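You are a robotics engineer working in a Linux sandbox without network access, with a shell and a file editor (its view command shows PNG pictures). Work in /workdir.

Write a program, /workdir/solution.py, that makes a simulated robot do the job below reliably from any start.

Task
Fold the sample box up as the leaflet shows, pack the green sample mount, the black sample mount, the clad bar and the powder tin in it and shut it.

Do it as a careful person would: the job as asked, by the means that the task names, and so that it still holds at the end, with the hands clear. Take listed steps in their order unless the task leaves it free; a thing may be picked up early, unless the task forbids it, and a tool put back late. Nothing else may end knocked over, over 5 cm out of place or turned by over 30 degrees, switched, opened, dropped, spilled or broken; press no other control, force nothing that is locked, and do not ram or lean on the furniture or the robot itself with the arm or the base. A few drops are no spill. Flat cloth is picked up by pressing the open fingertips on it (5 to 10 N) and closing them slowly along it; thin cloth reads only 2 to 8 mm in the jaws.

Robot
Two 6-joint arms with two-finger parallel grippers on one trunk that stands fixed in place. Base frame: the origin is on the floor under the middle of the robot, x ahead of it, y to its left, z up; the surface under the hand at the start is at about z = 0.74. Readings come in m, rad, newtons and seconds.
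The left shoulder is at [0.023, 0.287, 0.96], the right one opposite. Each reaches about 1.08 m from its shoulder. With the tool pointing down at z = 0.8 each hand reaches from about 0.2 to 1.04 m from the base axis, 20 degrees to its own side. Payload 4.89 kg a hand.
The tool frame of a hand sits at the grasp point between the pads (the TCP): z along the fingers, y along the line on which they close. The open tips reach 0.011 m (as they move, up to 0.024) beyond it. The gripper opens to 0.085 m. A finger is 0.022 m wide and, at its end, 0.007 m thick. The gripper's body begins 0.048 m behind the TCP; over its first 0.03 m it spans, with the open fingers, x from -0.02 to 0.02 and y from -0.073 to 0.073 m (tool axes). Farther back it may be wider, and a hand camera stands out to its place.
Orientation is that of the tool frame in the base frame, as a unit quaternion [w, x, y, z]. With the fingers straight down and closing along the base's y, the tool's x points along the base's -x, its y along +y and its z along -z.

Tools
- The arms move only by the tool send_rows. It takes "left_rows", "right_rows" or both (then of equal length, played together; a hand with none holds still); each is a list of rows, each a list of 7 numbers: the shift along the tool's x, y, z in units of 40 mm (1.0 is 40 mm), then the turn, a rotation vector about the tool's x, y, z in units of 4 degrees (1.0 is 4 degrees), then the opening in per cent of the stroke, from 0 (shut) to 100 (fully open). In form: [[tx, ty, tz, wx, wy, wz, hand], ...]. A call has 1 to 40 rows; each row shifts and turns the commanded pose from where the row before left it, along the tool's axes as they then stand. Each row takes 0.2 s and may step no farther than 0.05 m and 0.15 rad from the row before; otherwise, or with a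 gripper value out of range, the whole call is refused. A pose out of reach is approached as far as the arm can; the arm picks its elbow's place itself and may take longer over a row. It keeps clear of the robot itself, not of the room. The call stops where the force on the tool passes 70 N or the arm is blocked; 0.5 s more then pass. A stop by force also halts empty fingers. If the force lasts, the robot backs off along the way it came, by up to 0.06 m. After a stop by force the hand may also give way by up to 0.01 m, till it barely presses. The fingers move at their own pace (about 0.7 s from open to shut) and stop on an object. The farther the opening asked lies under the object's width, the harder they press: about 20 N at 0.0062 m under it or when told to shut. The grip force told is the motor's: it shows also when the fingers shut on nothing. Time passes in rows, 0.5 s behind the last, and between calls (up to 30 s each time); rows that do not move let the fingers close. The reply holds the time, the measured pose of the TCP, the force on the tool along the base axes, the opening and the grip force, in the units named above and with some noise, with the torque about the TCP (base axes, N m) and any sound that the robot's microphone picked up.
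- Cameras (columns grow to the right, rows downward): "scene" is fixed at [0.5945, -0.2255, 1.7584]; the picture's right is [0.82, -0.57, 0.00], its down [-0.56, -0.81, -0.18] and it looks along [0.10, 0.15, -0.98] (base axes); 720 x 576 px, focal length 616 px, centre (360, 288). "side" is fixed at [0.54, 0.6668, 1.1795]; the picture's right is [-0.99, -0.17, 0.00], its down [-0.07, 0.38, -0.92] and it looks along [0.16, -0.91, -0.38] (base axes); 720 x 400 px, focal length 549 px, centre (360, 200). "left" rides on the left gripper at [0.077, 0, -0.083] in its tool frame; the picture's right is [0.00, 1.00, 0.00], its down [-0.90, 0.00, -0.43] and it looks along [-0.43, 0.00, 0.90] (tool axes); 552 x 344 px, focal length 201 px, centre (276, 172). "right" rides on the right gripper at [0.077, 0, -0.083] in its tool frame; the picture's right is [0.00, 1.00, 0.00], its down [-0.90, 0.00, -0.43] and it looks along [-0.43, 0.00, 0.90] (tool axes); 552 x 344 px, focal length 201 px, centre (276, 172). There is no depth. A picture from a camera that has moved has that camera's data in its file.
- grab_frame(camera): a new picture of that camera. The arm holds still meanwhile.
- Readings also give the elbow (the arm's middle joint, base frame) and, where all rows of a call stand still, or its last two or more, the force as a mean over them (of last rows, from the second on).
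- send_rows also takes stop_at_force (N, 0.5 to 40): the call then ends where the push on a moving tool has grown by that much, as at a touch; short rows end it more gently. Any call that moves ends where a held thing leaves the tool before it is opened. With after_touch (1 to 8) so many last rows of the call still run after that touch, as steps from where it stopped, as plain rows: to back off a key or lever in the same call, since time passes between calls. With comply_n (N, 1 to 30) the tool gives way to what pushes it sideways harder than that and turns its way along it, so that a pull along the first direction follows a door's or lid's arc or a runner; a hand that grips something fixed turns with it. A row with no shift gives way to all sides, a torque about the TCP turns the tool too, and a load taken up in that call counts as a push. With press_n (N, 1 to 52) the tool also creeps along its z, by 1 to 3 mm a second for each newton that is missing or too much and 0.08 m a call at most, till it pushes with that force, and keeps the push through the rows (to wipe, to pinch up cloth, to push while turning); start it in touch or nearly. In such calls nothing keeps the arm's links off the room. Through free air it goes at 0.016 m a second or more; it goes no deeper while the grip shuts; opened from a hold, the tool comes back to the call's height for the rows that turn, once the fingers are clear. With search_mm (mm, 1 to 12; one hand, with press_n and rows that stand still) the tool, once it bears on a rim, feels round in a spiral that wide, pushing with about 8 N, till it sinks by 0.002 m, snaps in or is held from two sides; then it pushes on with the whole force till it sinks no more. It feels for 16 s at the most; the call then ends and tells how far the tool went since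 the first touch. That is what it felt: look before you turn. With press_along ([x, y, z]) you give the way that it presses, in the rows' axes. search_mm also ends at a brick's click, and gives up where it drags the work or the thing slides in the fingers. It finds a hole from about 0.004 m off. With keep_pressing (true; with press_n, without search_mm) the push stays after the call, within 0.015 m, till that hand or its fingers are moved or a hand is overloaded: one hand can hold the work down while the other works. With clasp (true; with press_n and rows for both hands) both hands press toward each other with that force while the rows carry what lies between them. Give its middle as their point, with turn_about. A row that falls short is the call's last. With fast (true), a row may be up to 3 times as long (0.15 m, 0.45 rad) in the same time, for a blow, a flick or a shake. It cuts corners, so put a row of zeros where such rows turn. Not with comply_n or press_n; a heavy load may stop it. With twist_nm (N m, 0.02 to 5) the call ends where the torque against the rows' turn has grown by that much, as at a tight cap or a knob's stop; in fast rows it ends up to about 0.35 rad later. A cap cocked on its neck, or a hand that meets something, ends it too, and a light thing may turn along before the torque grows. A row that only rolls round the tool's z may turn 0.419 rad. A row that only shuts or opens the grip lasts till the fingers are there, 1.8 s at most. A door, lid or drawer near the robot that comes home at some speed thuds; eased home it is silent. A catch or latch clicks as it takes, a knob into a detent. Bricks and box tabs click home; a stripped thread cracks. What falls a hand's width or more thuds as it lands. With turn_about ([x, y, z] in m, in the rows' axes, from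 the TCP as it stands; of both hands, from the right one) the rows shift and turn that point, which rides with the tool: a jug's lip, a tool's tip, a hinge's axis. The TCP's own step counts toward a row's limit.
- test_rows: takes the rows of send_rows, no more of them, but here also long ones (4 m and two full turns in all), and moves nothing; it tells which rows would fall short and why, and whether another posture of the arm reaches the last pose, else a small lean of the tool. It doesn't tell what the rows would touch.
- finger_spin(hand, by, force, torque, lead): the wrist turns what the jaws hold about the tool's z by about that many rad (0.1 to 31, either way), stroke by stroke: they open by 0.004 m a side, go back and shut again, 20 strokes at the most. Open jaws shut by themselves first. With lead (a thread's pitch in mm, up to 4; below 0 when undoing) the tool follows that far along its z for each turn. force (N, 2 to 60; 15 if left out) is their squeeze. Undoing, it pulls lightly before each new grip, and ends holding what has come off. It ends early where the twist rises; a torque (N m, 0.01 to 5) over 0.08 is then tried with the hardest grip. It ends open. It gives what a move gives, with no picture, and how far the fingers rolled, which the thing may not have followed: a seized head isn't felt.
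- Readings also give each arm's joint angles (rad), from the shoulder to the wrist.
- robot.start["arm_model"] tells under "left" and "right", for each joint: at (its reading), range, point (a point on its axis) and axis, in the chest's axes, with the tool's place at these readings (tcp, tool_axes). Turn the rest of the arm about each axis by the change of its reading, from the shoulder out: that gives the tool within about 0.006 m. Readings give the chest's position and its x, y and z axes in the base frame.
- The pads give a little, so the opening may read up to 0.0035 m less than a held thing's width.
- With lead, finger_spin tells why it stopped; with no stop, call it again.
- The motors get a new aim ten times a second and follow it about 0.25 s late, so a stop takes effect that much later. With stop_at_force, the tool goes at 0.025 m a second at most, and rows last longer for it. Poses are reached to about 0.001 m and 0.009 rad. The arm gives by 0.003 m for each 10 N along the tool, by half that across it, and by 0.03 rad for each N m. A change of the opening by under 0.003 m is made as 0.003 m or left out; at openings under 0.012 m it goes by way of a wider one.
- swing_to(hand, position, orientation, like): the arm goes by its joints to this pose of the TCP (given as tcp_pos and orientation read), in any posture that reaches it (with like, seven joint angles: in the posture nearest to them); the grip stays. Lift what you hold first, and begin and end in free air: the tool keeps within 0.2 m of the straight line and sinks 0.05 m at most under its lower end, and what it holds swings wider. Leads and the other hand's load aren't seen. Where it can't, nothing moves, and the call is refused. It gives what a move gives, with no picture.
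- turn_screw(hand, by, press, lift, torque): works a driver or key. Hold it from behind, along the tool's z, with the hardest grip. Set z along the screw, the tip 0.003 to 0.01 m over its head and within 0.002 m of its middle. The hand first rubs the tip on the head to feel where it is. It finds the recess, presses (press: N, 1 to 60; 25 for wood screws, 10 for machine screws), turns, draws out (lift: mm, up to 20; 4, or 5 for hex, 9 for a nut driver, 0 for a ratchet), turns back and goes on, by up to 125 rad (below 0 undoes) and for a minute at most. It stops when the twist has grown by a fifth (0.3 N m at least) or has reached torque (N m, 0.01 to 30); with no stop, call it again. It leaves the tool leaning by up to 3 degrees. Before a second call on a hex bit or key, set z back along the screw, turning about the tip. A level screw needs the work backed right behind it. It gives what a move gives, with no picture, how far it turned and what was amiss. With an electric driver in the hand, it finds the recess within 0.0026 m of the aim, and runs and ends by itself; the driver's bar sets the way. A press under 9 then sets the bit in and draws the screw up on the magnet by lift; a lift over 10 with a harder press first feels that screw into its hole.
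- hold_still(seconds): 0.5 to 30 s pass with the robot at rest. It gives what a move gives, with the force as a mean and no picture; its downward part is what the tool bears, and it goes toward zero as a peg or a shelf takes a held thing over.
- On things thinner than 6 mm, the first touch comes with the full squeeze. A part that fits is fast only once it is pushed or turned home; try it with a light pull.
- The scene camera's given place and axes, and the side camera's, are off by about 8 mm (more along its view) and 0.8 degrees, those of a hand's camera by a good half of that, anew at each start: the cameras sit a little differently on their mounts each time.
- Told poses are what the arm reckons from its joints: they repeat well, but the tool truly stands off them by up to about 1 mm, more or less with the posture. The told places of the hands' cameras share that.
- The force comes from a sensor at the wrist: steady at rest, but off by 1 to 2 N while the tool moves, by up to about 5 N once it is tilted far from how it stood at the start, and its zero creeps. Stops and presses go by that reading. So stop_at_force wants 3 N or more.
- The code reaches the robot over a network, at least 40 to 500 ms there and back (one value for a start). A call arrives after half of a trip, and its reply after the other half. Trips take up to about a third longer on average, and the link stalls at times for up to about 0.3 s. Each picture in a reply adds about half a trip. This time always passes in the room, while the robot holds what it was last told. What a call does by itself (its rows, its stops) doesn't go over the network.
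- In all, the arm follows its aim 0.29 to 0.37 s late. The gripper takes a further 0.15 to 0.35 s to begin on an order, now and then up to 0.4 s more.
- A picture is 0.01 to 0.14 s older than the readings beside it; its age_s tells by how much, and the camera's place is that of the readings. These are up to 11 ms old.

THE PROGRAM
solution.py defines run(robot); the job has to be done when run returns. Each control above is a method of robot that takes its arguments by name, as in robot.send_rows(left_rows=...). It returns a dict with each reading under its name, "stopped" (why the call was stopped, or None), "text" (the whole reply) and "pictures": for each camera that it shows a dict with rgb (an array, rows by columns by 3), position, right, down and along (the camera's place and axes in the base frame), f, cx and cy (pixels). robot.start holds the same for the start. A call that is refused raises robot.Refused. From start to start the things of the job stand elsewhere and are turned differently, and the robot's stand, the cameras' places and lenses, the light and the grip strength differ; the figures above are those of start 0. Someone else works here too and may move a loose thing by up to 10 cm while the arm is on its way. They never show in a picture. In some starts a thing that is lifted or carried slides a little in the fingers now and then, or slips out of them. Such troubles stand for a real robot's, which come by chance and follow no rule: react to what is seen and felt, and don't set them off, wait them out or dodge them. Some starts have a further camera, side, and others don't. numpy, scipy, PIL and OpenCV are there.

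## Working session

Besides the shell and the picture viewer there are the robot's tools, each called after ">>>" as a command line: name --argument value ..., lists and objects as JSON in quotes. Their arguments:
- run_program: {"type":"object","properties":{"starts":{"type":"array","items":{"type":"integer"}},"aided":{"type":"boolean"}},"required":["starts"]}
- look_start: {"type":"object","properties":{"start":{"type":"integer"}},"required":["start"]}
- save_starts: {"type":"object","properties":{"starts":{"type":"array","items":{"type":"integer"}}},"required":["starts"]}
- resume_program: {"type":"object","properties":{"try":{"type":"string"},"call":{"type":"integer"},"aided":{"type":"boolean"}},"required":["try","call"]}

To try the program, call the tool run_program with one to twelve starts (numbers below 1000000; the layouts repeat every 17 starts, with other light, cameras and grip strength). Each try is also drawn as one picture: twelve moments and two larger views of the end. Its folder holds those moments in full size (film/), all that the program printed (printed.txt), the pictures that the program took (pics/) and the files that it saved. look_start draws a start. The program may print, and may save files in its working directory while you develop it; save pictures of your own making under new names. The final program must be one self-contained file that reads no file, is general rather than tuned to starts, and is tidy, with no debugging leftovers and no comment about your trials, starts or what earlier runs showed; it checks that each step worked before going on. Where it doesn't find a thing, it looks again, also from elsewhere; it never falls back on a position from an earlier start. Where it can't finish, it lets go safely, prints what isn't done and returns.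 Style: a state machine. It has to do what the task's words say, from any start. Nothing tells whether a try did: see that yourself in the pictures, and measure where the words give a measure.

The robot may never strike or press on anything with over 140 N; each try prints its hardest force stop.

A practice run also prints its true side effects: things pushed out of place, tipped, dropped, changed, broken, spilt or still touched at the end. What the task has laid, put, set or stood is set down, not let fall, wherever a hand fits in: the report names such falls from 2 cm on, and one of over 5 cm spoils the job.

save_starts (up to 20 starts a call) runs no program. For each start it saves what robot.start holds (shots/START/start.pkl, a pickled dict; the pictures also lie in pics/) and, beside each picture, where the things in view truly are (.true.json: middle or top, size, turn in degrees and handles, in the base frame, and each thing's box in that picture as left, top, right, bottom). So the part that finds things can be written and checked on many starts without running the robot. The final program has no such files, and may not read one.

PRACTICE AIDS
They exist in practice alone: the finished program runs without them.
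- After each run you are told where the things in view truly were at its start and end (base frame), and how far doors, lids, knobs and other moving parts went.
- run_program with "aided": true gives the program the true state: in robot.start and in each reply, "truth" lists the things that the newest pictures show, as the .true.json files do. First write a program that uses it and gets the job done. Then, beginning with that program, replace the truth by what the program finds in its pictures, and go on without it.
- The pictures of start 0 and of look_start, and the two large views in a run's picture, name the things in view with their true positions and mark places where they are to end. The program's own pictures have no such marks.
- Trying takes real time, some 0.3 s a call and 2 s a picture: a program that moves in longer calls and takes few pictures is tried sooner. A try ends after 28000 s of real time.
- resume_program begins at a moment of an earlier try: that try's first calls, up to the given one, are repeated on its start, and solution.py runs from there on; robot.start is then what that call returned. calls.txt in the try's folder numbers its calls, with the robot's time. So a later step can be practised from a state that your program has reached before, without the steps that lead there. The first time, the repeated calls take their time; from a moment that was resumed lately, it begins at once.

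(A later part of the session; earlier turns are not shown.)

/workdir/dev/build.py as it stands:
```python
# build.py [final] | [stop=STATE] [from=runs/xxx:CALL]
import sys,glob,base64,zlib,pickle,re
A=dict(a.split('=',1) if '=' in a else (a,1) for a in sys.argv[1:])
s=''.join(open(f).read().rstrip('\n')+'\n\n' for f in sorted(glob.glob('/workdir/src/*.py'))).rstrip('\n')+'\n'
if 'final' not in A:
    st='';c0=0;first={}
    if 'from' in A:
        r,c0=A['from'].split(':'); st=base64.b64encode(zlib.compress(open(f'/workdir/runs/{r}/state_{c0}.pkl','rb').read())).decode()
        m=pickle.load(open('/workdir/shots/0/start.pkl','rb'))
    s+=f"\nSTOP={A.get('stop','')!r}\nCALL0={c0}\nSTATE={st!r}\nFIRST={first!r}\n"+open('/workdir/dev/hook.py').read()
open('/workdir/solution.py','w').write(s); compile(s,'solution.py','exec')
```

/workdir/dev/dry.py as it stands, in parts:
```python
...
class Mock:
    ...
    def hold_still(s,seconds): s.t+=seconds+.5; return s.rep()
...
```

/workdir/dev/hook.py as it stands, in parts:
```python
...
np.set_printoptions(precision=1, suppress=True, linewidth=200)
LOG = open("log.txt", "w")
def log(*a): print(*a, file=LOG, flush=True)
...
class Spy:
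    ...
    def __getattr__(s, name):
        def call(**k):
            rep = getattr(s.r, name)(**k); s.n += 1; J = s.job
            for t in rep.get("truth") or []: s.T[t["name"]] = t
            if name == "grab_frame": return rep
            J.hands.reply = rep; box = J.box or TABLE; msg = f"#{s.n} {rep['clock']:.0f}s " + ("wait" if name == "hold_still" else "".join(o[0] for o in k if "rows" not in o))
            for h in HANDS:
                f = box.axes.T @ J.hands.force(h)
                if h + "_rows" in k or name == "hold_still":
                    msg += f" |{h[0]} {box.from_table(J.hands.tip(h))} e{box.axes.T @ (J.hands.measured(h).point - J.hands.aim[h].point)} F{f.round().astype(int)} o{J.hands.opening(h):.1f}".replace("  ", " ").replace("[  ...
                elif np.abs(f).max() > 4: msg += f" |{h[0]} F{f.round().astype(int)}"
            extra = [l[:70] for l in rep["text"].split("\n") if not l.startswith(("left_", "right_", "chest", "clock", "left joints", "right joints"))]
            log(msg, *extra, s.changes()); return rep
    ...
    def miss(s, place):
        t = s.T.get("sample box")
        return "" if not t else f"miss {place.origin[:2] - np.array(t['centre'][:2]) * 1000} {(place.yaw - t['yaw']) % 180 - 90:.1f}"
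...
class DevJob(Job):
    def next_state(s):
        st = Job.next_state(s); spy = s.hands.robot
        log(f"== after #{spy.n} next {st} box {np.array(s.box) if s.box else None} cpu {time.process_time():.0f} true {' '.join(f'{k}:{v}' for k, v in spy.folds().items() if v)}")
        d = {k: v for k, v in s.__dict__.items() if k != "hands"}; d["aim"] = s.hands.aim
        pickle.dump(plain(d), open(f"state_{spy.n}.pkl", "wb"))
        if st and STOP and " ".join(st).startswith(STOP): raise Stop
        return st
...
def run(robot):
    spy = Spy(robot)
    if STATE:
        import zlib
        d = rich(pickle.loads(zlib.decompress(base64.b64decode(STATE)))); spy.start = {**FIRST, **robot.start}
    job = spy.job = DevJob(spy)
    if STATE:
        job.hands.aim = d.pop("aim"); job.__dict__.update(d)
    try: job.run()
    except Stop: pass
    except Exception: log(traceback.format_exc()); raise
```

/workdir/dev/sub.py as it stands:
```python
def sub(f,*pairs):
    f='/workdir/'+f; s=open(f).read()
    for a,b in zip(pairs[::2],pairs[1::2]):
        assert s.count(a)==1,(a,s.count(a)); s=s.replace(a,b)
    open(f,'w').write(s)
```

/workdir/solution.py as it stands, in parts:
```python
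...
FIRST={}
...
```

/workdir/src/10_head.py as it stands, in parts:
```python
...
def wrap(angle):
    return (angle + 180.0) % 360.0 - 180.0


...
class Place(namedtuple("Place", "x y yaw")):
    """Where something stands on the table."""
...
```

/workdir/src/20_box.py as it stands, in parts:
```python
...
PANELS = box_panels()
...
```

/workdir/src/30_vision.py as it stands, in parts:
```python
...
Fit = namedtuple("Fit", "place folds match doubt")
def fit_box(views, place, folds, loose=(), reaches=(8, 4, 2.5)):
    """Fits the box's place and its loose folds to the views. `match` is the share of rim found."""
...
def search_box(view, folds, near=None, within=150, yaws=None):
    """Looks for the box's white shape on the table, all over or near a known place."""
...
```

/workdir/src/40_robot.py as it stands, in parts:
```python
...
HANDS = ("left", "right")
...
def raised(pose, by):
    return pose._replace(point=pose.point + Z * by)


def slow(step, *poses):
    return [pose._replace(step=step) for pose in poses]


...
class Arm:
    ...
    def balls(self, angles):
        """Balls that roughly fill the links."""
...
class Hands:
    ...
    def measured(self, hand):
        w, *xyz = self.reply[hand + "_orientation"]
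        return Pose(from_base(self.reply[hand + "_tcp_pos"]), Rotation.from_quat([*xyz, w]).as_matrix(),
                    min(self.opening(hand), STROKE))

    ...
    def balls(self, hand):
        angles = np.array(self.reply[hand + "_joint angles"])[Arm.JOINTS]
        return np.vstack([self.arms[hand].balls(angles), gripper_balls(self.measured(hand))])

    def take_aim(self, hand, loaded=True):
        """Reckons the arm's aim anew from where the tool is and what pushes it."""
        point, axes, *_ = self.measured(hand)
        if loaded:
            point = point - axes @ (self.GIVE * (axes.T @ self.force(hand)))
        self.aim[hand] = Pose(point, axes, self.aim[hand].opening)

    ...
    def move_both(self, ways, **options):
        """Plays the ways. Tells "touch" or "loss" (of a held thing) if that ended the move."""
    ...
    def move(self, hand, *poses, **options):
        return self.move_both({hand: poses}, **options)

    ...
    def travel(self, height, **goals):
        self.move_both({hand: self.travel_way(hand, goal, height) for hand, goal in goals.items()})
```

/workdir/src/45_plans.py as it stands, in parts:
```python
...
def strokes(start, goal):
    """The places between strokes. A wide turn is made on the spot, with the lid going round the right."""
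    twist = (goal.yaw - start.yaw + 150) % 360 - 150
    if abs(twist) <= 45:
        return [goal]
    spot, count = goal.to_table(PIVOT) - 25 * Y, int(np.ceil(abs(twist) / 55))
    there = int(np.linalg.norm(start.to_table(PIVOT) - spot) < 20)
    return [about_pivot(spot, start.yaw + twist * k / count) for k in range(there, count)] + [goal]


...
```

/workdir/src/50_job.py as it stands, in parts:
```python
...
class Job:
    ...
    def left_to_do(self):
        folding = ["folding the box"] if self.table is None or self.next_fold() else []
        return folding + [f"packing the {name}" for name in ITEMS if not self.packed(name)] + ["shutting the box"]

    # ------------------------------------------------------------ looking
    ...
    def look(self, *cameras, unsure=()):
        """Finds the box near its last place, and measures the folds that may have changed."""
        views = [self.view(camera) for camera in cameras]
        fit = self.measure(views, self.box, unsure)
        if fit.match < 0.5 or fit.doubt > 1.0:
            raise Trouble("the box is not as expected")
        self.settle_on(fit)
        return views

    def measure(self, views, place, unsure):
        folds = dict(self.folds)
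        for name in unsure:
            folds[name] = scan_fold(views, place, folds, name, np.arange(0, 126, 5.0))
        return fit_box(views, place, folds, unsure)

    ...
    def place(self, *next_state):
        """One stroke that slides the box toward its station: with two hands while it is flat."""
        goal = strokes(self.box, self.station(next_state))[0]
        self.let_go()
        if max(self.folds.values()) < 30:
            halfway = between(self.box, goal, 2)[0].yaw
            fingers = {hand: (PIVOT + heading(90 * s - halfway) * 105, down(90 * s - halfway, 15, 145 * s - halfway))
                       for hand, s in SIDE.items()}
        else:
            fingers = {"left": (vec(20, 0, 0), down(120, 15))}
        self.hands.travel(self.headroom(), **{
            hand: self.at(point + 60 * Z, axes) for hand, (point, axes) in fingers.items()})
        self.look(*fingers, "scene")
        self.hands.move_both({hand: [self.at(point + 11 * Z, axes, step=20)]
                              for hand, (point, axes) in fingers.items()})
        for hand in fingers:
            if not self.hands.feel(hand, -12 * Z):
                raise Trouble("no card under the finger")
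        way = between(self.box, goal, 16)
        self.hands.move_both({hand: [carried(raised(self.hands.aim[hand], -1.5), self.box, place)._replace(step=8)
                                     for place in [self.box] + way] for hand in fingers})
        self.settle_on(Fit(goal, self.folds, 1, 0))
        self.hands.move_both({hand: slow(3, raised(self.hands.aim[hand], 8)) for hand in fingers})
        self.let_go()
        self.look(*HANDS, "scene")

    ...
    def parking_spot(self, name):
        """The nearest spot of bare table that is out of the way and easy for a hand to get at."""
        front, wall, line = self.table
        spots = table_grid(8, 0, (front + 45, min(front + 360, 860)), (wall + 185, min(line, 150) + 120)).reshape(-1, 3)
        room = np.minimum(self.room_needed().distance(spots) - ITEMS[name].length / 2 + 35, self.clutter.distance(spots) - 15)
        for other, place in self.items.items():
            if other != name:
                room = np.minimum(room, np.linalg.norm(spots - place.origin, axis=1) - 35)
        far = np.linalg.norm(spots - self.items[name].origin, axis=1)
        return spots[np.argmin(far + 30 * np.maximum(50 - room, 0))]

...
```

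```bash
cd /workdir && python3 - <<'E'
exec(open('dev/sub.py').read())
sub('dev/hook.py',
'''            if name == "grab_frame": return rep
''','''            if name == "grab_frame":
                pickle.dump(dict(n=s.n, camera=k["camera"], balls=np.vstack([J.hands.balls(h) for h in HANDS]), truth=dict(s.T), box=J.box and tuple(J.box), folds=dict(J.folds), errors=J.errors), SHOTS); SHOTS.flush()
                return rep
''',
'LOG = open("log.txt", "w")','LOG = open("log.txt", "w"); SHOTS = open("shots.pkl", "wb")',
'''d["aim"] = s.hands.aim
''','''d["aim"] = s.hands.aim; d["start"] = {k: spy.start[k] for k in ("arm_model", "chest position")}; d["T"] = spy.T
''',
'''        return f
    def look_for''','''        if CHEAT and "sample box" in spy.T:
            folds = {n: spy.T.get("sample box " + n.replace("wing", "lid wing"), spy.T.get("sample box " + n, {})).get("now", f.folds[n]) for n in PANELS}
            t = spy.T["sample box"]; true = Place(t["centre"][0] * 1000, t["centre"][1] * 1000, wrap(t["yaw"] + 90))
            g = fit_box(views, true, folds, (), (4, 2.5)); log(f"      cheat match {g.match:.2f} doubt {g.doubt:.2f}", spy.miss(g.place))
            return Fit(g.place if np.linalg.norm(g.place.origin - true.origin) < 2.2 and abs(wrap(g.place.yaw - true.yaw)) < 1 else true, folds, 1, 0)
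        return f
    def look_for''',
'''spy.start = {**FIRST, **robot.start}''','''spy.start = {**d.pop("start"), **robot.hold_still(seconds=0.5)}; spy.T = d.pop("T"); spy.n += 1''')
sub('dev/build.py',"\\nFIRST={first!r}\\n","\\nCHEAT={'cheat' in A}\\n")
sub('src/45_plans.py','spot) < 20)','spot) < 50)')
sub('src/50_job.py','raised(self.hands.aim[hand], -1.5)','raised(self.hands.aim[hand], -5)',
'''        self.hands.move_both({hand: slow(3, raised(self.hands.aim[hand], 8)) for hand in fingers})''',
'''        self.hands.move_both({hand: slow(4, raised(self.hands.aim[hand], 12)) for hand in fingers})''',
'min(front + 360, 860)','min(front + 450, 860)',
'''        fit = self.measure(views, self.box, unsure)
        if fit.match < 0.5 or fit.doubt > 1.0:
''','''        fit = self.measure(views, self.box, unsure)
        if fit.match < 0.5:
            place = search_box(views[-1], self.folds, self.box, 130, self.box.yaw + np.arange(-45, 46, 3))
            fit = self.measure(views, fit_box(views[-1:], place or self.box, self.folds).place, unsure)
        if fit.match < 0.5 or fit.doubt > 1.0:
''')
sub('src/40_robot.py','''goal, height) for hand, goal in goals.items()})
''','''goal, height) for hand, goal in goals.items()})
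        for hand in goals:
            if np.linalg.norm(self.measured(hand).point - self.aim[hand].point) > 2.5:
                self.take_aim(hand, loaded=False)
                self.move(hand, goals[hand])
''')
E
grep -o '"name": "sample box[^"]*"' -h runs/*/pics/*.true.json shots/*/pics/*.true.json 2>/dev/null | sort | uniq -c; python3 dev/build.py cheat
```

```text
      8 "name": "sample box back wall"
     48 "name": "sample box front wall"
     48 "name": "sample box inner wall"
     68 "name": "sample box inside"
     36 "name": "sample box left back ear"
     60 "name": "sample box left front ear"
     20 "name": "sample box left lid wing"
     68 "name": "sample box left side"
      4 "name": "sample box lid"
     36 "name": "sample box right back ear"
     48 "name": "sample box right front ear"
      8 "name": "sample box right lid wing"
     52 "name": "sample box right side"
     48 "name": "sample box wall top"
     68 "name": "sample box"
```

>>> run_program --starts '[2,4,8,13]' --aided true

```text
start 2: the program ran to its end; ended at 975 s after 492 calls; force stops 0; side effects: none; picture: runs/040_start2/film.png
truly, at the start (base frame, m): sample box middle [0.758, -0.214, 0.741], turned -112.0 degrees; green sample mount middle [0.767, 0.147, 0.75], turned 20.0 degrees; sample box inside top [0.759, -0.214, 0.743], turned -112.0 degrees; black sample mount middle [0.692, -0.015, 0.75], turned -55.0 degrees; clad bar middle [0.674, -0.387, 0.749], turned -23.0 degrees; powder tin middle [0.852, -0.468, 0.752], turned -11.0 degrees; outer cone middle [0.78, 0.265, 0.876], turned -90.0 degrees; union nut middle [0.78, 0.265, 0.839], turned -90.0 degrees; sample box left front ear middle [0.71, -0.074, 0.741], turned to 0.0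 degrees (shut 90.0, open 0.0); sample box right front ear middle [0.625, -0.279, 0.741], turned to 0.0 degrees (shut 90.0, open 0.0); sample box inner wall middle [0.627, -0.16, 0.741], turned to 0.0 degrees (shut 90.0, open 0.0); sample box wall top middle [0.647, -0.168, 0.741], turned to 0.0 degrees (shut 90.0, open 0.0); sample box front wall middle [0.669, -0.177, 0.741], turned to -0.0 degrees (shut 90.0, open 0.0); scrap tray middle [0.86, 0.11, 0.752], turned -90.0 degrees; sample box left side middle [0.8, -0.111, 0.741], turned to 0.0 degrees (shut 90.0, open 0.0); sample box right side middle [0.715, -0.316, 0.741], turned to 0.0 degrees (shut 90.0, open 0.0)
truly, at the end (base frame, m): sample box middle [0.64, -0.148, 0.741], turned -92.0 degrees; green sample mount middle [0.617, -0.114, 0.753], turned -12.0 degrees; sample box inside top [0.642, -0.148, 0.743], turned -92.0 degrees; black sample mount middle [0.671, -0.115, 0.753], turned -58.0 degrees; clad bar middle [0.672, -0.181, 0.752], turned -93.0 degrees; powder tin middle [0.616, -0.179, 0.755], turned -13.0 degrees; sample box right front ear middle [0.564, -0.213, 0.761], turned to 89.5 degrees (shut 90.0, open 0.0); sample box wall top middle [0.567, -0.146, 0.78], turned to 90.9 degrees (shut 90.0, open 0.0); sample box front wall middle [0.563, -0.145, 0.761], turned to 89.2 degrees (shut 90.0, open 0.0); sample box inner wall middle [0.571, -0.146, 0.761], turned to 88.1 degrees (shut 90.0, open 0.0); sample box lid flap middle [0.576, -0.146, 0.758], turned to 95.4 degrees (shut 90.0, open 0.0); sample box right side middle [0.637, -0.24, 0.761], turned to 89.6 degrees (shut 90.0, open 0.0); sample box right lid wing middle [0.64, -0.236, 0.762], turned to 87.1 degrees (shut 90.0, open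 0.0)
truly, parts that move: sample box left front ear turns from 90 (shut) to 0 (open) degrees: 0 at the start, -43 to 145.1 on the way, 89.5 at the end; sample box right front ear turns from 90 (shut) to 0 (open) degrees: 0 at the start, -43.4 to 150.8 on the way, 89.5 at the end; sample box inner wall turns from 90 (shut) to 0 (open) degrees: 0 at the start, -0.6 to 109.2 on the way, 88.1 at the end; sample box wall top turns from 90 (shut) to 0 (open) degrees: 0 at the start, -0.4 to 98.5 on the way, 90.9 at the end; sample box front wall turns from 90 (shut) to 0 (open) degrees: -0 at the start, -0 to 90.8 on the way, 89.2 at the end; sample box left side turns from 90 (shut) to 0 (open) degrees: 0 at the start, -0.1 to 150 on the way, 89.6 at the end; sample box right side turns from 90 (shut) to 0 (open) degrees: 0 at the start, 0 to 150.1 on the way, 89.6 at the end; sample box back wall turns from 90 (shut) to 0 (open) degrees: -0 at the start, -0.3 to 45.2 on the way, 41.3 at the end
The box is folded, packed and shut.

start 4: the program ran to its end; ended at 992 s after 515 calls; force stops 0; side effects: none; picture: runs/040_start4/film.png
truly, at the start (base frame, m): sample box middle [0.664, -0.212, 0.742], turned 88.0 degrees; green sample mount middle [0.588, 0.11, 0.75], turned 97.0 degrees; sample box inside top [0.663, -0.212, 0.743], turned 88.0 degrees; black sample mount middle [0.634, -0.017, 0.75], turned -150.0 degrees; clad bar middle [0.612, -0.418, 0.749], turned -68.0 degrees; powder tin middle [0.741, -0.423, 0.752], turned -152.0 degrees; outer cone middle [0.63, 0.265, 0.876], turned -90.0 degrees; scrap tray middle [0.71, 0.11, 0.752], turned -90.0 degrees; union nut middle [0.63, 0.265, 0.839], turned -90.0 degrees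; sample box right side middle [0.667, -0.101, 0.742], turned to -0.0 degrees (shut 90.0, open 0.0); sample box right back ear middle [0.572, -0.098, 0.742], turned to 0.0 degrees (shut 90.0, open 0.0); sample box right front ear middle [0.765, -0.104, 0.742], turned to -0.0 degrees (shut 90.0, open 0.0); sample box left lid wing middle [0.472, -0.308, 0.741], turned to 0.0 degrees (shut 90.0, open 0.0); sample box left back ear middle [0.566, -0.32, 0.742], turned to 0.0 degrees (shut 90.0, open 0.0); sample box right lid wing middle [0.477, -0.105, 0.741], turned to 0.0 degrees (shut 90.0, open 0.0); sample box left side middle [0.661, -0.323, 0.742], turned to -0.0 degrees (shut 90.0, open 0.0)
truly, at the end (base frame, m): sample box middle [0.52, -0.137, 0.741], turned -96.0 degrees; green sample mount middle [0.499, -0.1, 0.753], turned 91.0 degrees; sample box inside top [0.521, -0.137, 0.743], turned -96.0 degrees; black sample mount middle [0.553, -0.106, 0.753], turned -156.0 degrees; clad bar middle [0.811, -0.37, 0.749], turned -69.0 degrees; powder tin middle [0.494, -0.166, 0.755], turned -158.0 degrees; sample box right front ear middle [0.439, -0.196, 0.761], turned to 89.5 degrees (shut 90.0, open 0.0); sample box right side middle [0.509, -0.228, 0.761], turned to 89.3 degrees (shut 90.0, open 0.0); sample box right lid wing middle [0.513, -0.224, 0.762], turned to 87.1 degrees (shut 90.0, open 0.0); sample box wall top middle [0.446, -0.128, 0.78], turned to 90.9 degrees (shut 90.0, open 0.0); outer cone middle [0.63, 0.265, 0.876], turned -90.0 degrees; sample box front wall middle [0.443, -0.128, 0.761], turned to 89.2 degrees (shut 90.0, open 0.0); sample box inner wall middle [0.45, -0.129, 0.761], turned to 88.1 degrees (shut 90.0, open 0.0);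 sample box lid flap middle [0.455, -0.129, 0.759], turned to 94.2 degrees (shut 90.0, open 0.0); union nut middle [0.63, 0.265, 0.839], turned -90.0 degrees; burnt lens middle [0.6, 0.405, 0.748], turned -90.0 degrees
truly, parts that move: sample box right side turns from 90 (shut) to 0 (open) degrees: -0 at the start, -0.1 to 150.1 on the way, 89.3 at the end; sample box right back ear turns from 90 (shut) to 0 (open) degrees: 0 at the start, -43.3 to 156.3 on the way, 91.1 at the end; sample box right front ear turns from 90 (shut) to 0 (open) degrees: -0 at the start, -43.4 to 156.4 on the way, 89.5 at the end; sample box left lid wing turns from 90 (shut) to 0 (open) degrees: 0 at the start, 0 to 112.6 on the way, 87.1 at the end; sample box left back ear turns from 90 (shut) to 0 (open) degrees: 0 at the start, -43.2 to 156.7 on the way, 90.3 at the end; sample box right lid wing turns from 90 (shut) to 0 (open) degrees: 0 at the start, 0 to 113.1 on the way, 87.1 at the end; sample box left side turns from 90 (shut) to 0 (open) degrees: -0 at the start, -0 to 150.1 on the way, 89.3 at the end; sample box lid flap turns from 90 (shut) to 0 (open) degrees: -0 at the start, -0 to 158.2 on the way, 94.2 at the end
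lock_front: the inner wall does not come round
The box is folded, packed and shut.

start 8: the program ran to its end; ended at 1009 s after 458 calls; force stops 0; side effects: none; picture: runs/040_start8/film.png
truly, at the start (base frame, m): sample box middle [0.57, -0.135, 0.741], turned -77.0 degrees; green sample mount middle [0.594, 0.137, 0.75], turned -100.0 degrees; sample box inside top [0.572, -0.135, 0.743], turned -77.0 degrees; black sample mount middle [0.541, 0.054, 0.75], turned -107.0 degrees; clad bar middle [0.534, -0.432, 0.749], turned -110.0 degrees; powder tin middle [0.74, -0.37, 0.752], turned -47.0 degrees; outer cone middle [0.63, 0.315, 0.876], turned -90.0 degrees; sample box right front ear middle [0.501, -0.265, 0.741], turned to 0.0 degrees (shut 90.0, open 0.0); union nut middle [0.63, 0.315, 0.839], turned -90.0 degrees; sample box inner wall middle [0.432, -0.167, 0.741], turned to 0.0 degrees (shut 90.0, open 0.0); sample box right side middle [0.596, -0.243, 0.741], turned to 0.0 degrees (shut 90.0, open 0.0); sample box wall top middle [0.454, -0.162, 0.741], turned to 0.0 degrees (shut 90.0, open 0.0); sample box front wall middle [0.476, -0.157, 0.741], turned to -0.0 degrees (shut 90.0, open 0.0); sample box left side middle [0.545, -0.027, 0.741], turned to 0.0 degrees (shut 90.0, open 0.0); sample box left back ear middle [0.638, -0.005, 0.741], turned to 0.0 degrees (shut 90.0, open 0.0); scrap tray middle [0.71, 0.16, 0.752], turned -90.0 degrees
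truly, at the end (base frame, m): sample box middle [0.507, -0.145, 0.741], turned -84.0 degrees; green sample mount middle [0.479, -0.113, 0.753], turned -94.0 degrees; sample box inside top [0.509, -0.145, 0.743], turned -84.0 degrees; black sample mount middle [0.533, -0.108, 0.753], turned -102.0 degrees; clad bar middle [0.543, -0.174, 0.752], turned -84.0 degrees; powder tin middle [0.488, -0.18, 0.755], turned -46.0 degrees; sample box right front ear middle [0.441, -0.22, 0.761], turned to 89.5 degrees (shut 90.0, open 0.0); sample box wall top middle [0.434, -0.152, 0.78], turned to 91.7 degrees (shut 90.0, open 0.0); outer cone middle [0.63, 0.315, 0.876], turned -90.0 degrees; sample box front wall middle [0.431, -0.153, 0.761], turned to 89.2 degrees (shut 90.0, open 0.0); sample box right side middle [0.516, -0.236, 0.761], turned to 89.7 degrees (shut 90.0, open 0.0); sample box inner wall middle [0.438, -0.152, 0.761], turned to 87.3 degrees (shut 90.0, open 0.0); union nut middle [0.63, 0.315, 0.839], turned -90.0 degrees; burnt lens middle [0.6, 0.455, 0.748], turned -90.0 degrees; sample box left front ear middle [0.428, -0.085, 0.761], turned to 89.5 degrees (shut 90.0, open 0.0); sample box right back ear middle [0.587, -0.207, 0.761], turned to 90.9 degrees (shut 90.0, open 0.0)
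truly, parts that move: sample box right front ear turns from 90 (shut) to 0 (open) degrees: 0 at the start, -46.7 to 157.2 on the way, 89.5 at the end; sample box inner wall turns from 90 (shut) to 0 (open) degrees: 0 at the start, -0.2 to 108.8 on the way, 87.3 at the end; sample box right side turns from 90 (shut) to 0 (open) degrees: 0 at the start, -0.1 to 150.9 on the way, 89.7 at the end; sample box wall top turns from 90 (shut) to 0 (open) degrees: 0 at the start, -0.4 to 98.8 on the way, 91.7 at the end; sample box front wall turns from 90 (shut) to 0 (open) degrees: -0 at the start, -0 to 90.7 on the way, 89.2 at the end; sample box left side turns from 90 (shut) to 0 (open) degrees: 0 at the start, 0 to 149.4 on the way, 89.4 at the end; sample box left back ear turns from 90 (shut) to 0 (open) degrees: 0 at the start, -40.7 to 158.5 on the way, 91.1 at the end; sample box left front ear turns from 90 (shut) to 0 (open) degrees: 0 at the start, -40.7 to 163.8 on the way, 89.5 at the end
crease left side: the card's edge is not where it was seen
crease left wing: the card's edge is not where it was seen
pack clad bar: no way to take hold of the clad bar
pack clad bar: no way to take hold of the clad bar
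pack clad bar: no way to take hold of the clad bar
Gave up at 'pack clad bar'. Not done: packing the clad bar, shutting the box.

start 13: the program ran to its end; ended at 139 s after 55 calls; force stops 0; side effects: none; picture: runs/040_start13/film.png
truly, at the start (base frame, m): sample box middle [0.713, -0.14, 0.741], turned -87.0 degrees; green sample mount middle [0.618, 0.032, 0.75], turned 40.0 degrees; sample box inside top [0.714, -0.14, 0.743], turned -87.0 degrees; black sample mount middle [0.835, 0.038, 0.75], turned -58.0 degrees; clad bar middle [0.58, -0.363, 0.749], turned 102.0 degrees; powder tin middle [0.741, -0.411, 0.752], turned 127.0 degrees; outer cone middle [0.73, 0.315, 0.876], turned -90.0 degrees; sample box right front ear middle [0.621, -0.256, 0.741], turned to 0.0 degrees (shut 90.0, open 0.0); sample box left front ear middle [0.61, -0.034, 0.741], turned to 0.0 degrees (shut 90.0, open 0.0); union nut middle [0.73, 0.315, 0.839], turned -90.0 degrees; sample box left side middle [0.708, -0.029, 0.741], turned to 0.0 degrees (shut 90.0, open 0.0); sample box right side middle [0.718, -0.251, 0.741], turned to 0.0 degrees (shut 90.0, open 0.0); sample box inner wall middle [0.571, -0.147, 0.741], turned to 0.0 degrees (shut 90.0, open 0.0); sample box wall top middle [0.594, -0.146, 0.741], turned to 0.0 degrees (shut 90.0, open 0.0); sample box front wall middle [0.617, -0.145, 0.741], turned to -0.0 degrees (shut 90.0, open 0.0); scrap tray middle [0.81, 0.16, 0.752], turned -90.0 degrees
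truly, at the end (base frame, m): sample box middle [0.713, -0.14, 0.741], turned -87.0 degrees; green sample mount middle [0.616, 0.053, 0.75], turned 40.0 degrees; sample box inside top [0.714, -0.14, 0.743], turned -87.0 degrees; black sample mount middle [0.835, 0.038, 0.75], turned -58.0 degrees; clad bar middle [0.58, -0.363, 0.749], turned 102.0 degrees; powder tin middle [0.741, -0.411, 0.752], turned 127.0 degrees; sample box right front ear middle [0.621, -0.256, 0.741], turned to 0.0 degrees (shut 90.0, open 0.0); sample box inner wall middle [0.571, -0.147, 0.741], turned to 0.0 degrees (shut 90.0, open 0.0); outer cone middle [0.73, 0.315, 0.876], turned -90.0 degrees; union nut middle [0.73, 0.315, 0.839], turned -90.0 degrees; sample box wall top middle [0.594, -0.146, 0.741], turned to 0.0 degrees (shut 90.0, open 0.0)
truly, parts that move: sample box right front ear turns from 90 (shut) to 0 (open) degrees: 0 at the start, 0 to 0 on the way, 0 at the end; sample box left front ear turns from 90 (shut) to 0 (open) degrees: 0 at the start, 0 to 0 on the way, 0 at the end; sample box left side turns from 90 (shut) to 0 (open) degrees: 0 at the start, 0 to 0 on the way, 0 at the end; sample box right side turns from 90 (shut) to 0 (open) degrees: 0 at the start, 0 to 0 on the way, 0 at the end; sample box inner wall turns from 90 (shut) to 0 (open) degrees: 0 at the start, 0 to 0 on the way, 0 at the end; sample box wall top turns from 90 (shut) to 0 (open) degrees: 0 at the start, 0 to 0 on the way, 0 at the end; sample box front wall turns from 90 (shut) to 0 (open) degrees: -0 at the start, -0 to -0 on the way, -0 at the end; sample box back wall turns from 90 (shut) to 0 (open) degrees: -0 at the start, -0 to -0 on the way, -0 at the end
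Gave up at 'find_items'. Not done: folding the box, packing the green sample mount, packing the black sample mount, packing the clad bar, packing the powder tin, shutting the box.
```

```bash
cd /workdir && grep -v '^#' runs/040_start4/log.txt | cut -c1-210 | grep -v cheat
```

```text
== after #0 next ('survey',) box None cpu 1 true 
   items#13 scene green [587.5 112.    0. ] miss 2.1 powde [ 740.5 -423.5    0. ] miss 0.7 clad  [ 613. -419.  111.] miss 1.4 black [633.  -16.5   0. ] miss 1.1
   table [ 397. -636.   36.] miss [-0.1  0. ] 0.5 {'left': [-0.8, 6.0, -6.6, -0.1, 0.1, 0.3], 'right': [-4.3, -3.6, 2.2, 0.4, -0.2, -0.1], 'scene': [-2.1, 3.6, 5.2, -0.0, 0.4, 0.3]}
== after #13 next ('park', 'clad bar') box [ 663.9 -212.   178.5] cpu 5 true 
   look#15 match 1.00 doubt 0.10 moved [0. 0.] 0.0 miss [-0.1  0.1] 0.5
   items#15 scene green [587.5 112.    0. ] miss 2.1 powde [ 740.5 -423.5    0. ] miss 0.7 clad  [ 613. -419.  111.] miss 1.4 black [633.  -16.5   0. ] miss 1.1
   carry clad bar ('right', 28, 0, 0) [ 810. -371.  111.]
   items#17 right green [587.5 112.    0. ] miss 2.1 powde [ 740.5 -423.5    0. ] miss 0.7 black [633.  -16.5   0. ] miss 1.1 clad  [ 612. -420.  112.] miss 2.0
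   items#26 right green [587.5 112.    0. ] miss 2.1 powde [ 740.5 -423.5    0. ] miss 0.7 black [633.  -16.5   0. ] miss 1.1 clad  [ 810.5 -371.   112. ] miss 1.1
== after #26 next ('park', 'black sample mount') box [ 663.9 -211.9  178.5] cpu 7 true 
   look#29 match 1.00 doubt 0.10 moved [ 0. -0.] 0.0 miss [-0.1  0.1] 0.5
   items#29 scene green [587.5 112.    0. ] miss 2.1 powde [ 740.5 -423.5    0. ] miss 0.7 black [633.  -16.5   0. ] miss 1.1 clad  [ 811.5 -370.   111. ] miss 0.5
   carry black sample mount ('left', 40, 180, 0) [514.  69.   0.]
   items#31 left green [587.5 112.    0. ] miss 2.1 powde [ 740.5 -423.5    0. ] miss 0.7 clad  [ 811.5 -370.   111. ] miss 0.5 black [634. -18.   0.] miss 1.0
   items#40 left green [587.5 112.    0. ] miss 2.1 powde [ 740.5 -423.5    0. ] miss 0.7 clad  [ 811.5 -370.   111. ] miss 0.5 black [513.   68.5   0. ] miss 1.8
== after #40 next ('place', 'crease', 'right side') box [ 663.9 -211.9  178.5] cpu 11 true 
   look#45 match 0.96 doubt 0.07 moved [-0.1 -0. ] -0.0 miss [-0.2  0. ] 0.4
   look#54 match 0.95 doubt 0.08 moved [16.2 -5.7] 0.0 miss [-0.9  0.2] 0.5
== after #54 next ('place', 'crease', 'right side') box [ 598.1 -178.8  178.5] cpu 12 true 
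   look#59 match 0.97 doubt 0.08 moved [0.4 0.2] -0.0 miss [-0.6  0.4] 0.5
   look#68 match 0.10 doubt 0.29 moved [1.  2.2] -0.7 miss [-16.    4.1] 11.5
== after #68 next ('place', 'crease', 'right side') box [ 588.9 -153.2 -147.1] cpu 13 true lbe:1
   look#73 match 0.95 doubt 0.07 moved [0.7 0.6] 0.1 miss [-0.4  0.5] -0.0
   look#82 match 0.07 doubt 0.42 moved [6.9 2.8] -3.8 miss [-22.9  -0.8] 12.8
== after #82 next ('place', 'crease', 'right side') box [ 584.7 -138.8 -112.7] cpu 13 true lbe:1
   look#87 match 0.93 doubt 0.06 moved [0.3 0.8] 0.0 miss [0. 1.] 0.3
   look#96 match 0.03 doubt 0.47 moved [0.9 0.9] 0.4 miss [-38.7  -4.8] 21.9
== after #96 next ('place', 'crease', 'right side') box [ 582.5 -137.4  -95. ] cpu 14 true lbe:1
   look#101 match 0.92 doubt 0.06 moved [0.1 0.8] 0.1 miss [-0.4  1.4] 0.1
   look#110 match 0.05 doubt 0.43 moved [-1.3  0.9] -0.0 miss [-47.6 -14.3] 25.0
== after #110 next ('place', 'crease', 'right side') box [ 576.4 -136.   -70.1] cpu 15 true lf:1 lbe:1 rw:1
   look#115 match 0.91 doubt 0.07 moved [0.  0.4] -0.0 miss [-0.6  0.3] -0.1
   look#124 match 0.05 doubt 0.53 moved [ 2.4 -3.9] -0.1 miss [-28.  -15.2] 14.4
== after #124 next ('place', 'crease', 'right side') box [ 555.6 -144.9  -46.6] cpu 16 true lf:1 lbe:1
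   look#129 match 0.88 doubt 0.06 moved [-0.2 -0.1] 0.1 miss [-1.6  0. ] 0.4
   look#138 match 0.08 doubt 0.31 moved [ 4.3 -3.6] -0.1 miss [ -9.7 -10.6] 10.9
== after #138 next ('place', 'crease', 'right side') box [ 535.1 -142.6   -5.7] cpu 17 true lf:1 lbe:1
   look#143 match 0.93 doubt 0.07 moved [ 0.1 -0.1] 0.0 miss [-0.8  0.3] 0.3
   look#152 match 0.92 doubt 0.08 moved [8.5 3.1] -5.2 miss [-1.5  0.1] -0.2
== after #152 next ('crease', 'right side') box [ 530.5 -146.9   -0.2] cpu 18 true lf:1 lbe:1
   look#157 match 0.97 doubt 0.06 moved [-0.   0.5] -0.0 miss [-1.6  0.5] -0.2
   look#164 match 0.86 doubt 0.07 moved [0.2 0.3] -0.1 miss [-1.4  0.8] -0.3
   look#180 match 0.88 doubt 0.07 moved [-0.2  1.8] -0.2 miss [-1.7  0.5] -0.5 rs 60/89
== after #180 next ('crease', 'left side') box [ 530.3 -144.5   -0.5] cpu 20 true lf:1 lbe:1 rbe:-20 rs:89 rfe:-20
   look#186 match 0.84 doubt 0.07 moved [-1.7 -0.1] 0.2 miss [-1.4 -0.6] -0.3
   look#193 match 0.78 doubt 0.08 moved [0.2 0.2] 0.0 miss [-1.  -0.4] -0.2
   look#209 match 0.64 doubt 0.08 moved [-0.3 -1.3] 0.3 miss [-1.4  0.2] 0.0 ls 88/89
== after #209 next ('turn_ears', 'left') box [ 528.6 -145.5   -0. ] cpu 22 true lf:1 lbe:-20 ls:89 rbe:-20 rs:89 rfe:-20 lfe:-20
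   look#213 match 0.77 doubt 0.08 moved [0. 0.] 0.0 miss [-1.4  0.5] -0.0
   look#224 match 0.76 doubt 0.08 moved [ 2.7 -0.2] -1.8 miss [-1.7  0.3] 0.2 ls 88/89 lbe 19/91 lfe 94/85
== after #224 next ('turn_ears', 'right') box [ 531.3 -145.6   -1.8] cpu 26 true lf:1 lbe:91 ls:89 rbe:-20 rs:88 rfe:-20 lfe:85
   look#230 match 0.83 doubt 0.07 moved [-2.5  0.8] -0.1 miss [-1.2  0.2] 0.1
   look#237 match 0.58 doubt 0.09 moved [ 0.1 -0.2] -0.1 miss [-0.9  0.1] -0.0
   look#248 match 0.79 doubt 0.08 moved [-1.3  3.3] -0.4 miss [-1.4  0.3] -0.4 rs 66/89 rbe 0/92 rfe 98/91
== after #248 next ('roll_front',) box [ 527.5 -141.8   -2.4] cpu 31 true lf:1 lbe:91 ls:89 rbe:92 rs:89 rfe:91 lfe:85
   look#252 match 0.80 doubt 0.08 moved [ 0.6 -0.3] 0.2 miss [-1.   0.8] -0.2
   look#262 match 0.77 doubt 0.11 moved [ 0.8 -0.8] 0.2 miss [-1.2 -0.2] 0.0 fw 53/52 wt 55/57 iw 26/25
== after #262 next ('lock_front',) box [ 529.3 -143.3   -2. ] cpu 34 true lf:1 lbe:90 ls:89 rbe:92 rs:89 fw:52 rfe:89 lfe:86 wt:57 iw:25
   look#266 match 0.70 doubt 0.09 moved [-0.2  0. ] -0.1 miss [-0.9  0.8] -0.0
!! lock_front: the inner wall does not come round
   look#301 match 0.81 doubt 0.18 moved [-0.7 -0.5] 0.1 miss [-1.1  0.3] 0.3 ls 88/89 rs 87/89 fw 54/52 wt 65/57 iw 27/38
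   items#301 scene green [587. 112.   0.] miss 2.2 powde [ 740.5 -423.5    0. ] miss 0.7 black [512.5  70.5   0. ] miss 1.6 clad  [ 811.5 -370.   111. ] miss 0.5
== after #301 next ('lock_front',) box [ 530.8 -143.4   -1.8] cpu 44 true lf:1 lbe:90 ls:89 rbe:91 rs:89 fw:52 rfe:88 lfe:86 wt:57 iw:38
   look#306 match 0.70 doubt 0.07 moved [-0.   0.8] -0.2 miss [-0.2  1.4] 0.1
   look#313 match 0.67 doubt 0.09 moved [ 0.4 -0.6] 0.1 miss [-0.7  0.8] 0.2
   look#345 match 0.74 doubt 0.11 moved [-1.1  0.8] -0.2 miss [-1.   0.2] 0.0 fw 90/89
== after #345 next ('crease', 'right wing') box [ 530.4 -142.6   -2. ] cpu 46 true lf:1 lbe:90 ls:89 rbe:91 rs:89 fw:89 rfe:90 lfe:90 wt:91 iw:88
   look#351 match 0.73 doubt 0.11 moved [-3.2  1.4] 0.3 miss [-1.9  0.8] 0.3
   look#358 match 0.62 doubt 0.13 moved [0.1 0.1] 0.1 miss [-0.8  0.8] 0.4
   look#372 match 0.62 doubt 0.13 moved [-0.1  0.2] 0.4 miss [-0.6  0. ] 0.5 rw 59/66
== after #372 next ('crease', 'flap') box [ 528.4 -141.    -1.5] cpu 49 true lw:1 lbe:90 rw:66 ls:89 rbe:91 rs:89 fw:89 rfe:90 lfe:90 wt:91 iw:88
   look#376 match 0.71 doubt 0.15 moved [-0.1 -0.1] -0.2 miss [-0.7 -0.1] 0.3
   look#392 match 0.71 doubt 0.14 moved [-1.1  1.7] -0.4 miss [-0.8  0.6] -0.3 fl 93/None
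== after #392 next ('crease', 'left wing') box [ 527.2 -139.4   -2.2] cpu 51 true lw:1 lf:94 lbe:90 rw:66 ls:89 rbe:91 rs:89 fw:89 rfe:90 lfe:90 wt:91 iw:88
   look#398 match 0.72 doubt 0.12 moved [-1.8  0.6] -0.1 miss [-0.6  0.3] -0.3
   look#405 match 0.70 doubt 0.11 moved [-0.2  0.1] 0.1 miss [-0.8  0.4] -0.1
   look#419 match 0.65 doubt 0.10 moved [ 0.5 -0. ] -0.5 miss [-1.3  0.4] 0.4 lw 65/66
== after #419 next ('raise_back',) box [ 525.7 -138.6   -2.6] cpu 53 true lw:66 lf:94 lbe:90 rw:66 ls:89 rbe:91 rs:89 fw:89 rfe:90 lfe:90 wt:91 iw:88
   look#425 match 0.72 doubt 0.14 moved [-2.4  0.2] -0.0 miss [-0.7 -0.5] 0.4
   look#432 match 0.68 doubt 0.10 moved [-0.   0.1] -0.2 miss [-0.8  0.7] 0.1
   look#444 match 0.64 doubt 0.15 moved [-0.9  0.6] -0.5 miss [-0.7  0.2] -0.4 bw 45/45
== after #444 next ('pack', 'green sample mount') box [ 523.2 -137.7   -3.5] cpu 56 true lw:66 lf:94 l:1 lbe:90 bw:45 rw:66 ls:89 rbe:91 rs:89 fw:89 rfe:90 lfe:90 wt:91 iw:88
   look#446 match 0.95 doubt 0.17 moved [0.4 0.1] -0.1 miss [0.6 0.4] -0.5
   items#446 scene green [587. 112.   0.] miss 2.2 powde [ 740.5 -423.5    0. ] miss 0.7 black [512.5  70.5   0. ] miss 1.6 clad  [ 811.  -370.5  112. ] miss 0.5
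   carry green sample mount ('left', 40, 180, 0) [ 501.7 -102.2   -3.5]
   items#448 left powde [ 740.5 -423.5    0. ] miss 0.7 black [512.5  70.5   0. ] miss 1.6 clad  [524.5  66.  -12. ] miss 521.7 green [587.5 109.    0. ] miss 1.1
   items#457 left powde [ 740.5 -423.5    0. ] miss 0.7 black [512.5  70.5   0. ] miss 1.6 clad  [479.2 -63.2  90. ] miss 451.9 green [ 503.7 -103.7    0. ] miss 2.4
== after #457 next ('pack', 'black sample mount') box [ 523.6 -137.6   -3.5] cpu 61 true lw:66 lf:94 lbe:90 bw:45 rw:66 ls:89 rbe:91 rs:89 fw:89 rfe:90 lfe:90 wt:91 iw:88
   look#459 match 0.93 doubt 0.17 moved [0. 0.] -0.0 miss [0.6 0.4] -0.5
   items#459 scene clad  [ 811. -370.  111.] miss 0.0 powde [ 740.5 -423.5    0. ] miss 0.7 green [ 501.5 -102.5    0. ] miss 0.7 black [512.   70.5   0. ] miss 2.1
   carry black sample mount ('left', 40, 180, 0) [ 554.6 -105.5   -3.4]
   items#461 left clad  [ 811. -370.  111.] miss 0.0 powde [ 740.5 -423.5    0. ] miss 0.7 green [ 501.5 -102.5    0. ] miss 0.7 black [513.  68.   0.] miss 2.2
   items#470 left clad  [550.6 -68.5 100. ] miss 398.4 powde [ 740.5 -423.5    0. ] miss 0.7 green [ 501.5 -102.5    0. ] miss 0.7 black [ 555.1 -107.5    0. ] miss 1.5
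== after #470 next ('pack', 'powder tin') box [ 522.6 -137.6   -3.4] cpu 65 true lw:66 lf:94 lbe:90 bw:45 rw:66 ls:89 rbe:91 rs:89 fw:89 rfe:90 lfe:90 wt:91 iw:88
   look#472 match 0.96 doubt 0.17 moved [0. 0.] -0.0 miss [-0.4  0.4] -0.4
   items#472 scene clad  [ 811. -370.  112.] miss 0.0 powde [ 740.5 -423.5    0. ] miss 0.7 green [ 501.5 -102.     0. ] miss 0.5 black [ 554.5 -105.5    0. ] miss 0.7
   carry powder tin ('right', 47, 180, 0) [ 498.2 -168.7   -3.4]
   items#474 right clad  [ 802.5 -371.5  123. ] miss 8.6 green [ 501.5 -102.     0. ] miss 0.5 black [ 554.5 -105.5    0. ] miss 0.7 powde [ 740.  -423.5    0. ] miss 1.1
   items#483 right clad  [ 473.7 -205.7   85. ] miss 375.2 green [ 501.5 -102.     0. ] miss 0.5 black [ 554.5 -105.5    0. ] miss 0.7 powde [ 501.7 -168.7    0. ] miss 1.9
== after #483 next ('shut',) box [ 522.6 -137.6   -3.4] cpu 71 true lw:66 lf:94 lbe:90 bw:45 rw:66 ls:89 rbe:91 rs:89 fw:89 rfe:90 lfe:90 wt:91 iw:88
   look#487 match 0.65 doubt 0.15 moved [-0.3 -0.1] 0.0 miss [-0.7  0.3] -0.4 bw 45/45 l 0/0
   look#511 match 0.56 doubt 0.21 moved [-3.  -2.2] -1.7 miss [-0.5 -2.9] 0.9 l 87/92
== after #511 next None box [ 518.5 -137.5   -6.3] cpu 75 true lw:87 lf:94 l:92 lbe:90 bw:45 rw:87 ls:89 rbe:91 rs:89 fw:89 rfe:90 lfe:90 wt:91 iw:88
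!! The box is folded, packed and shut.
```

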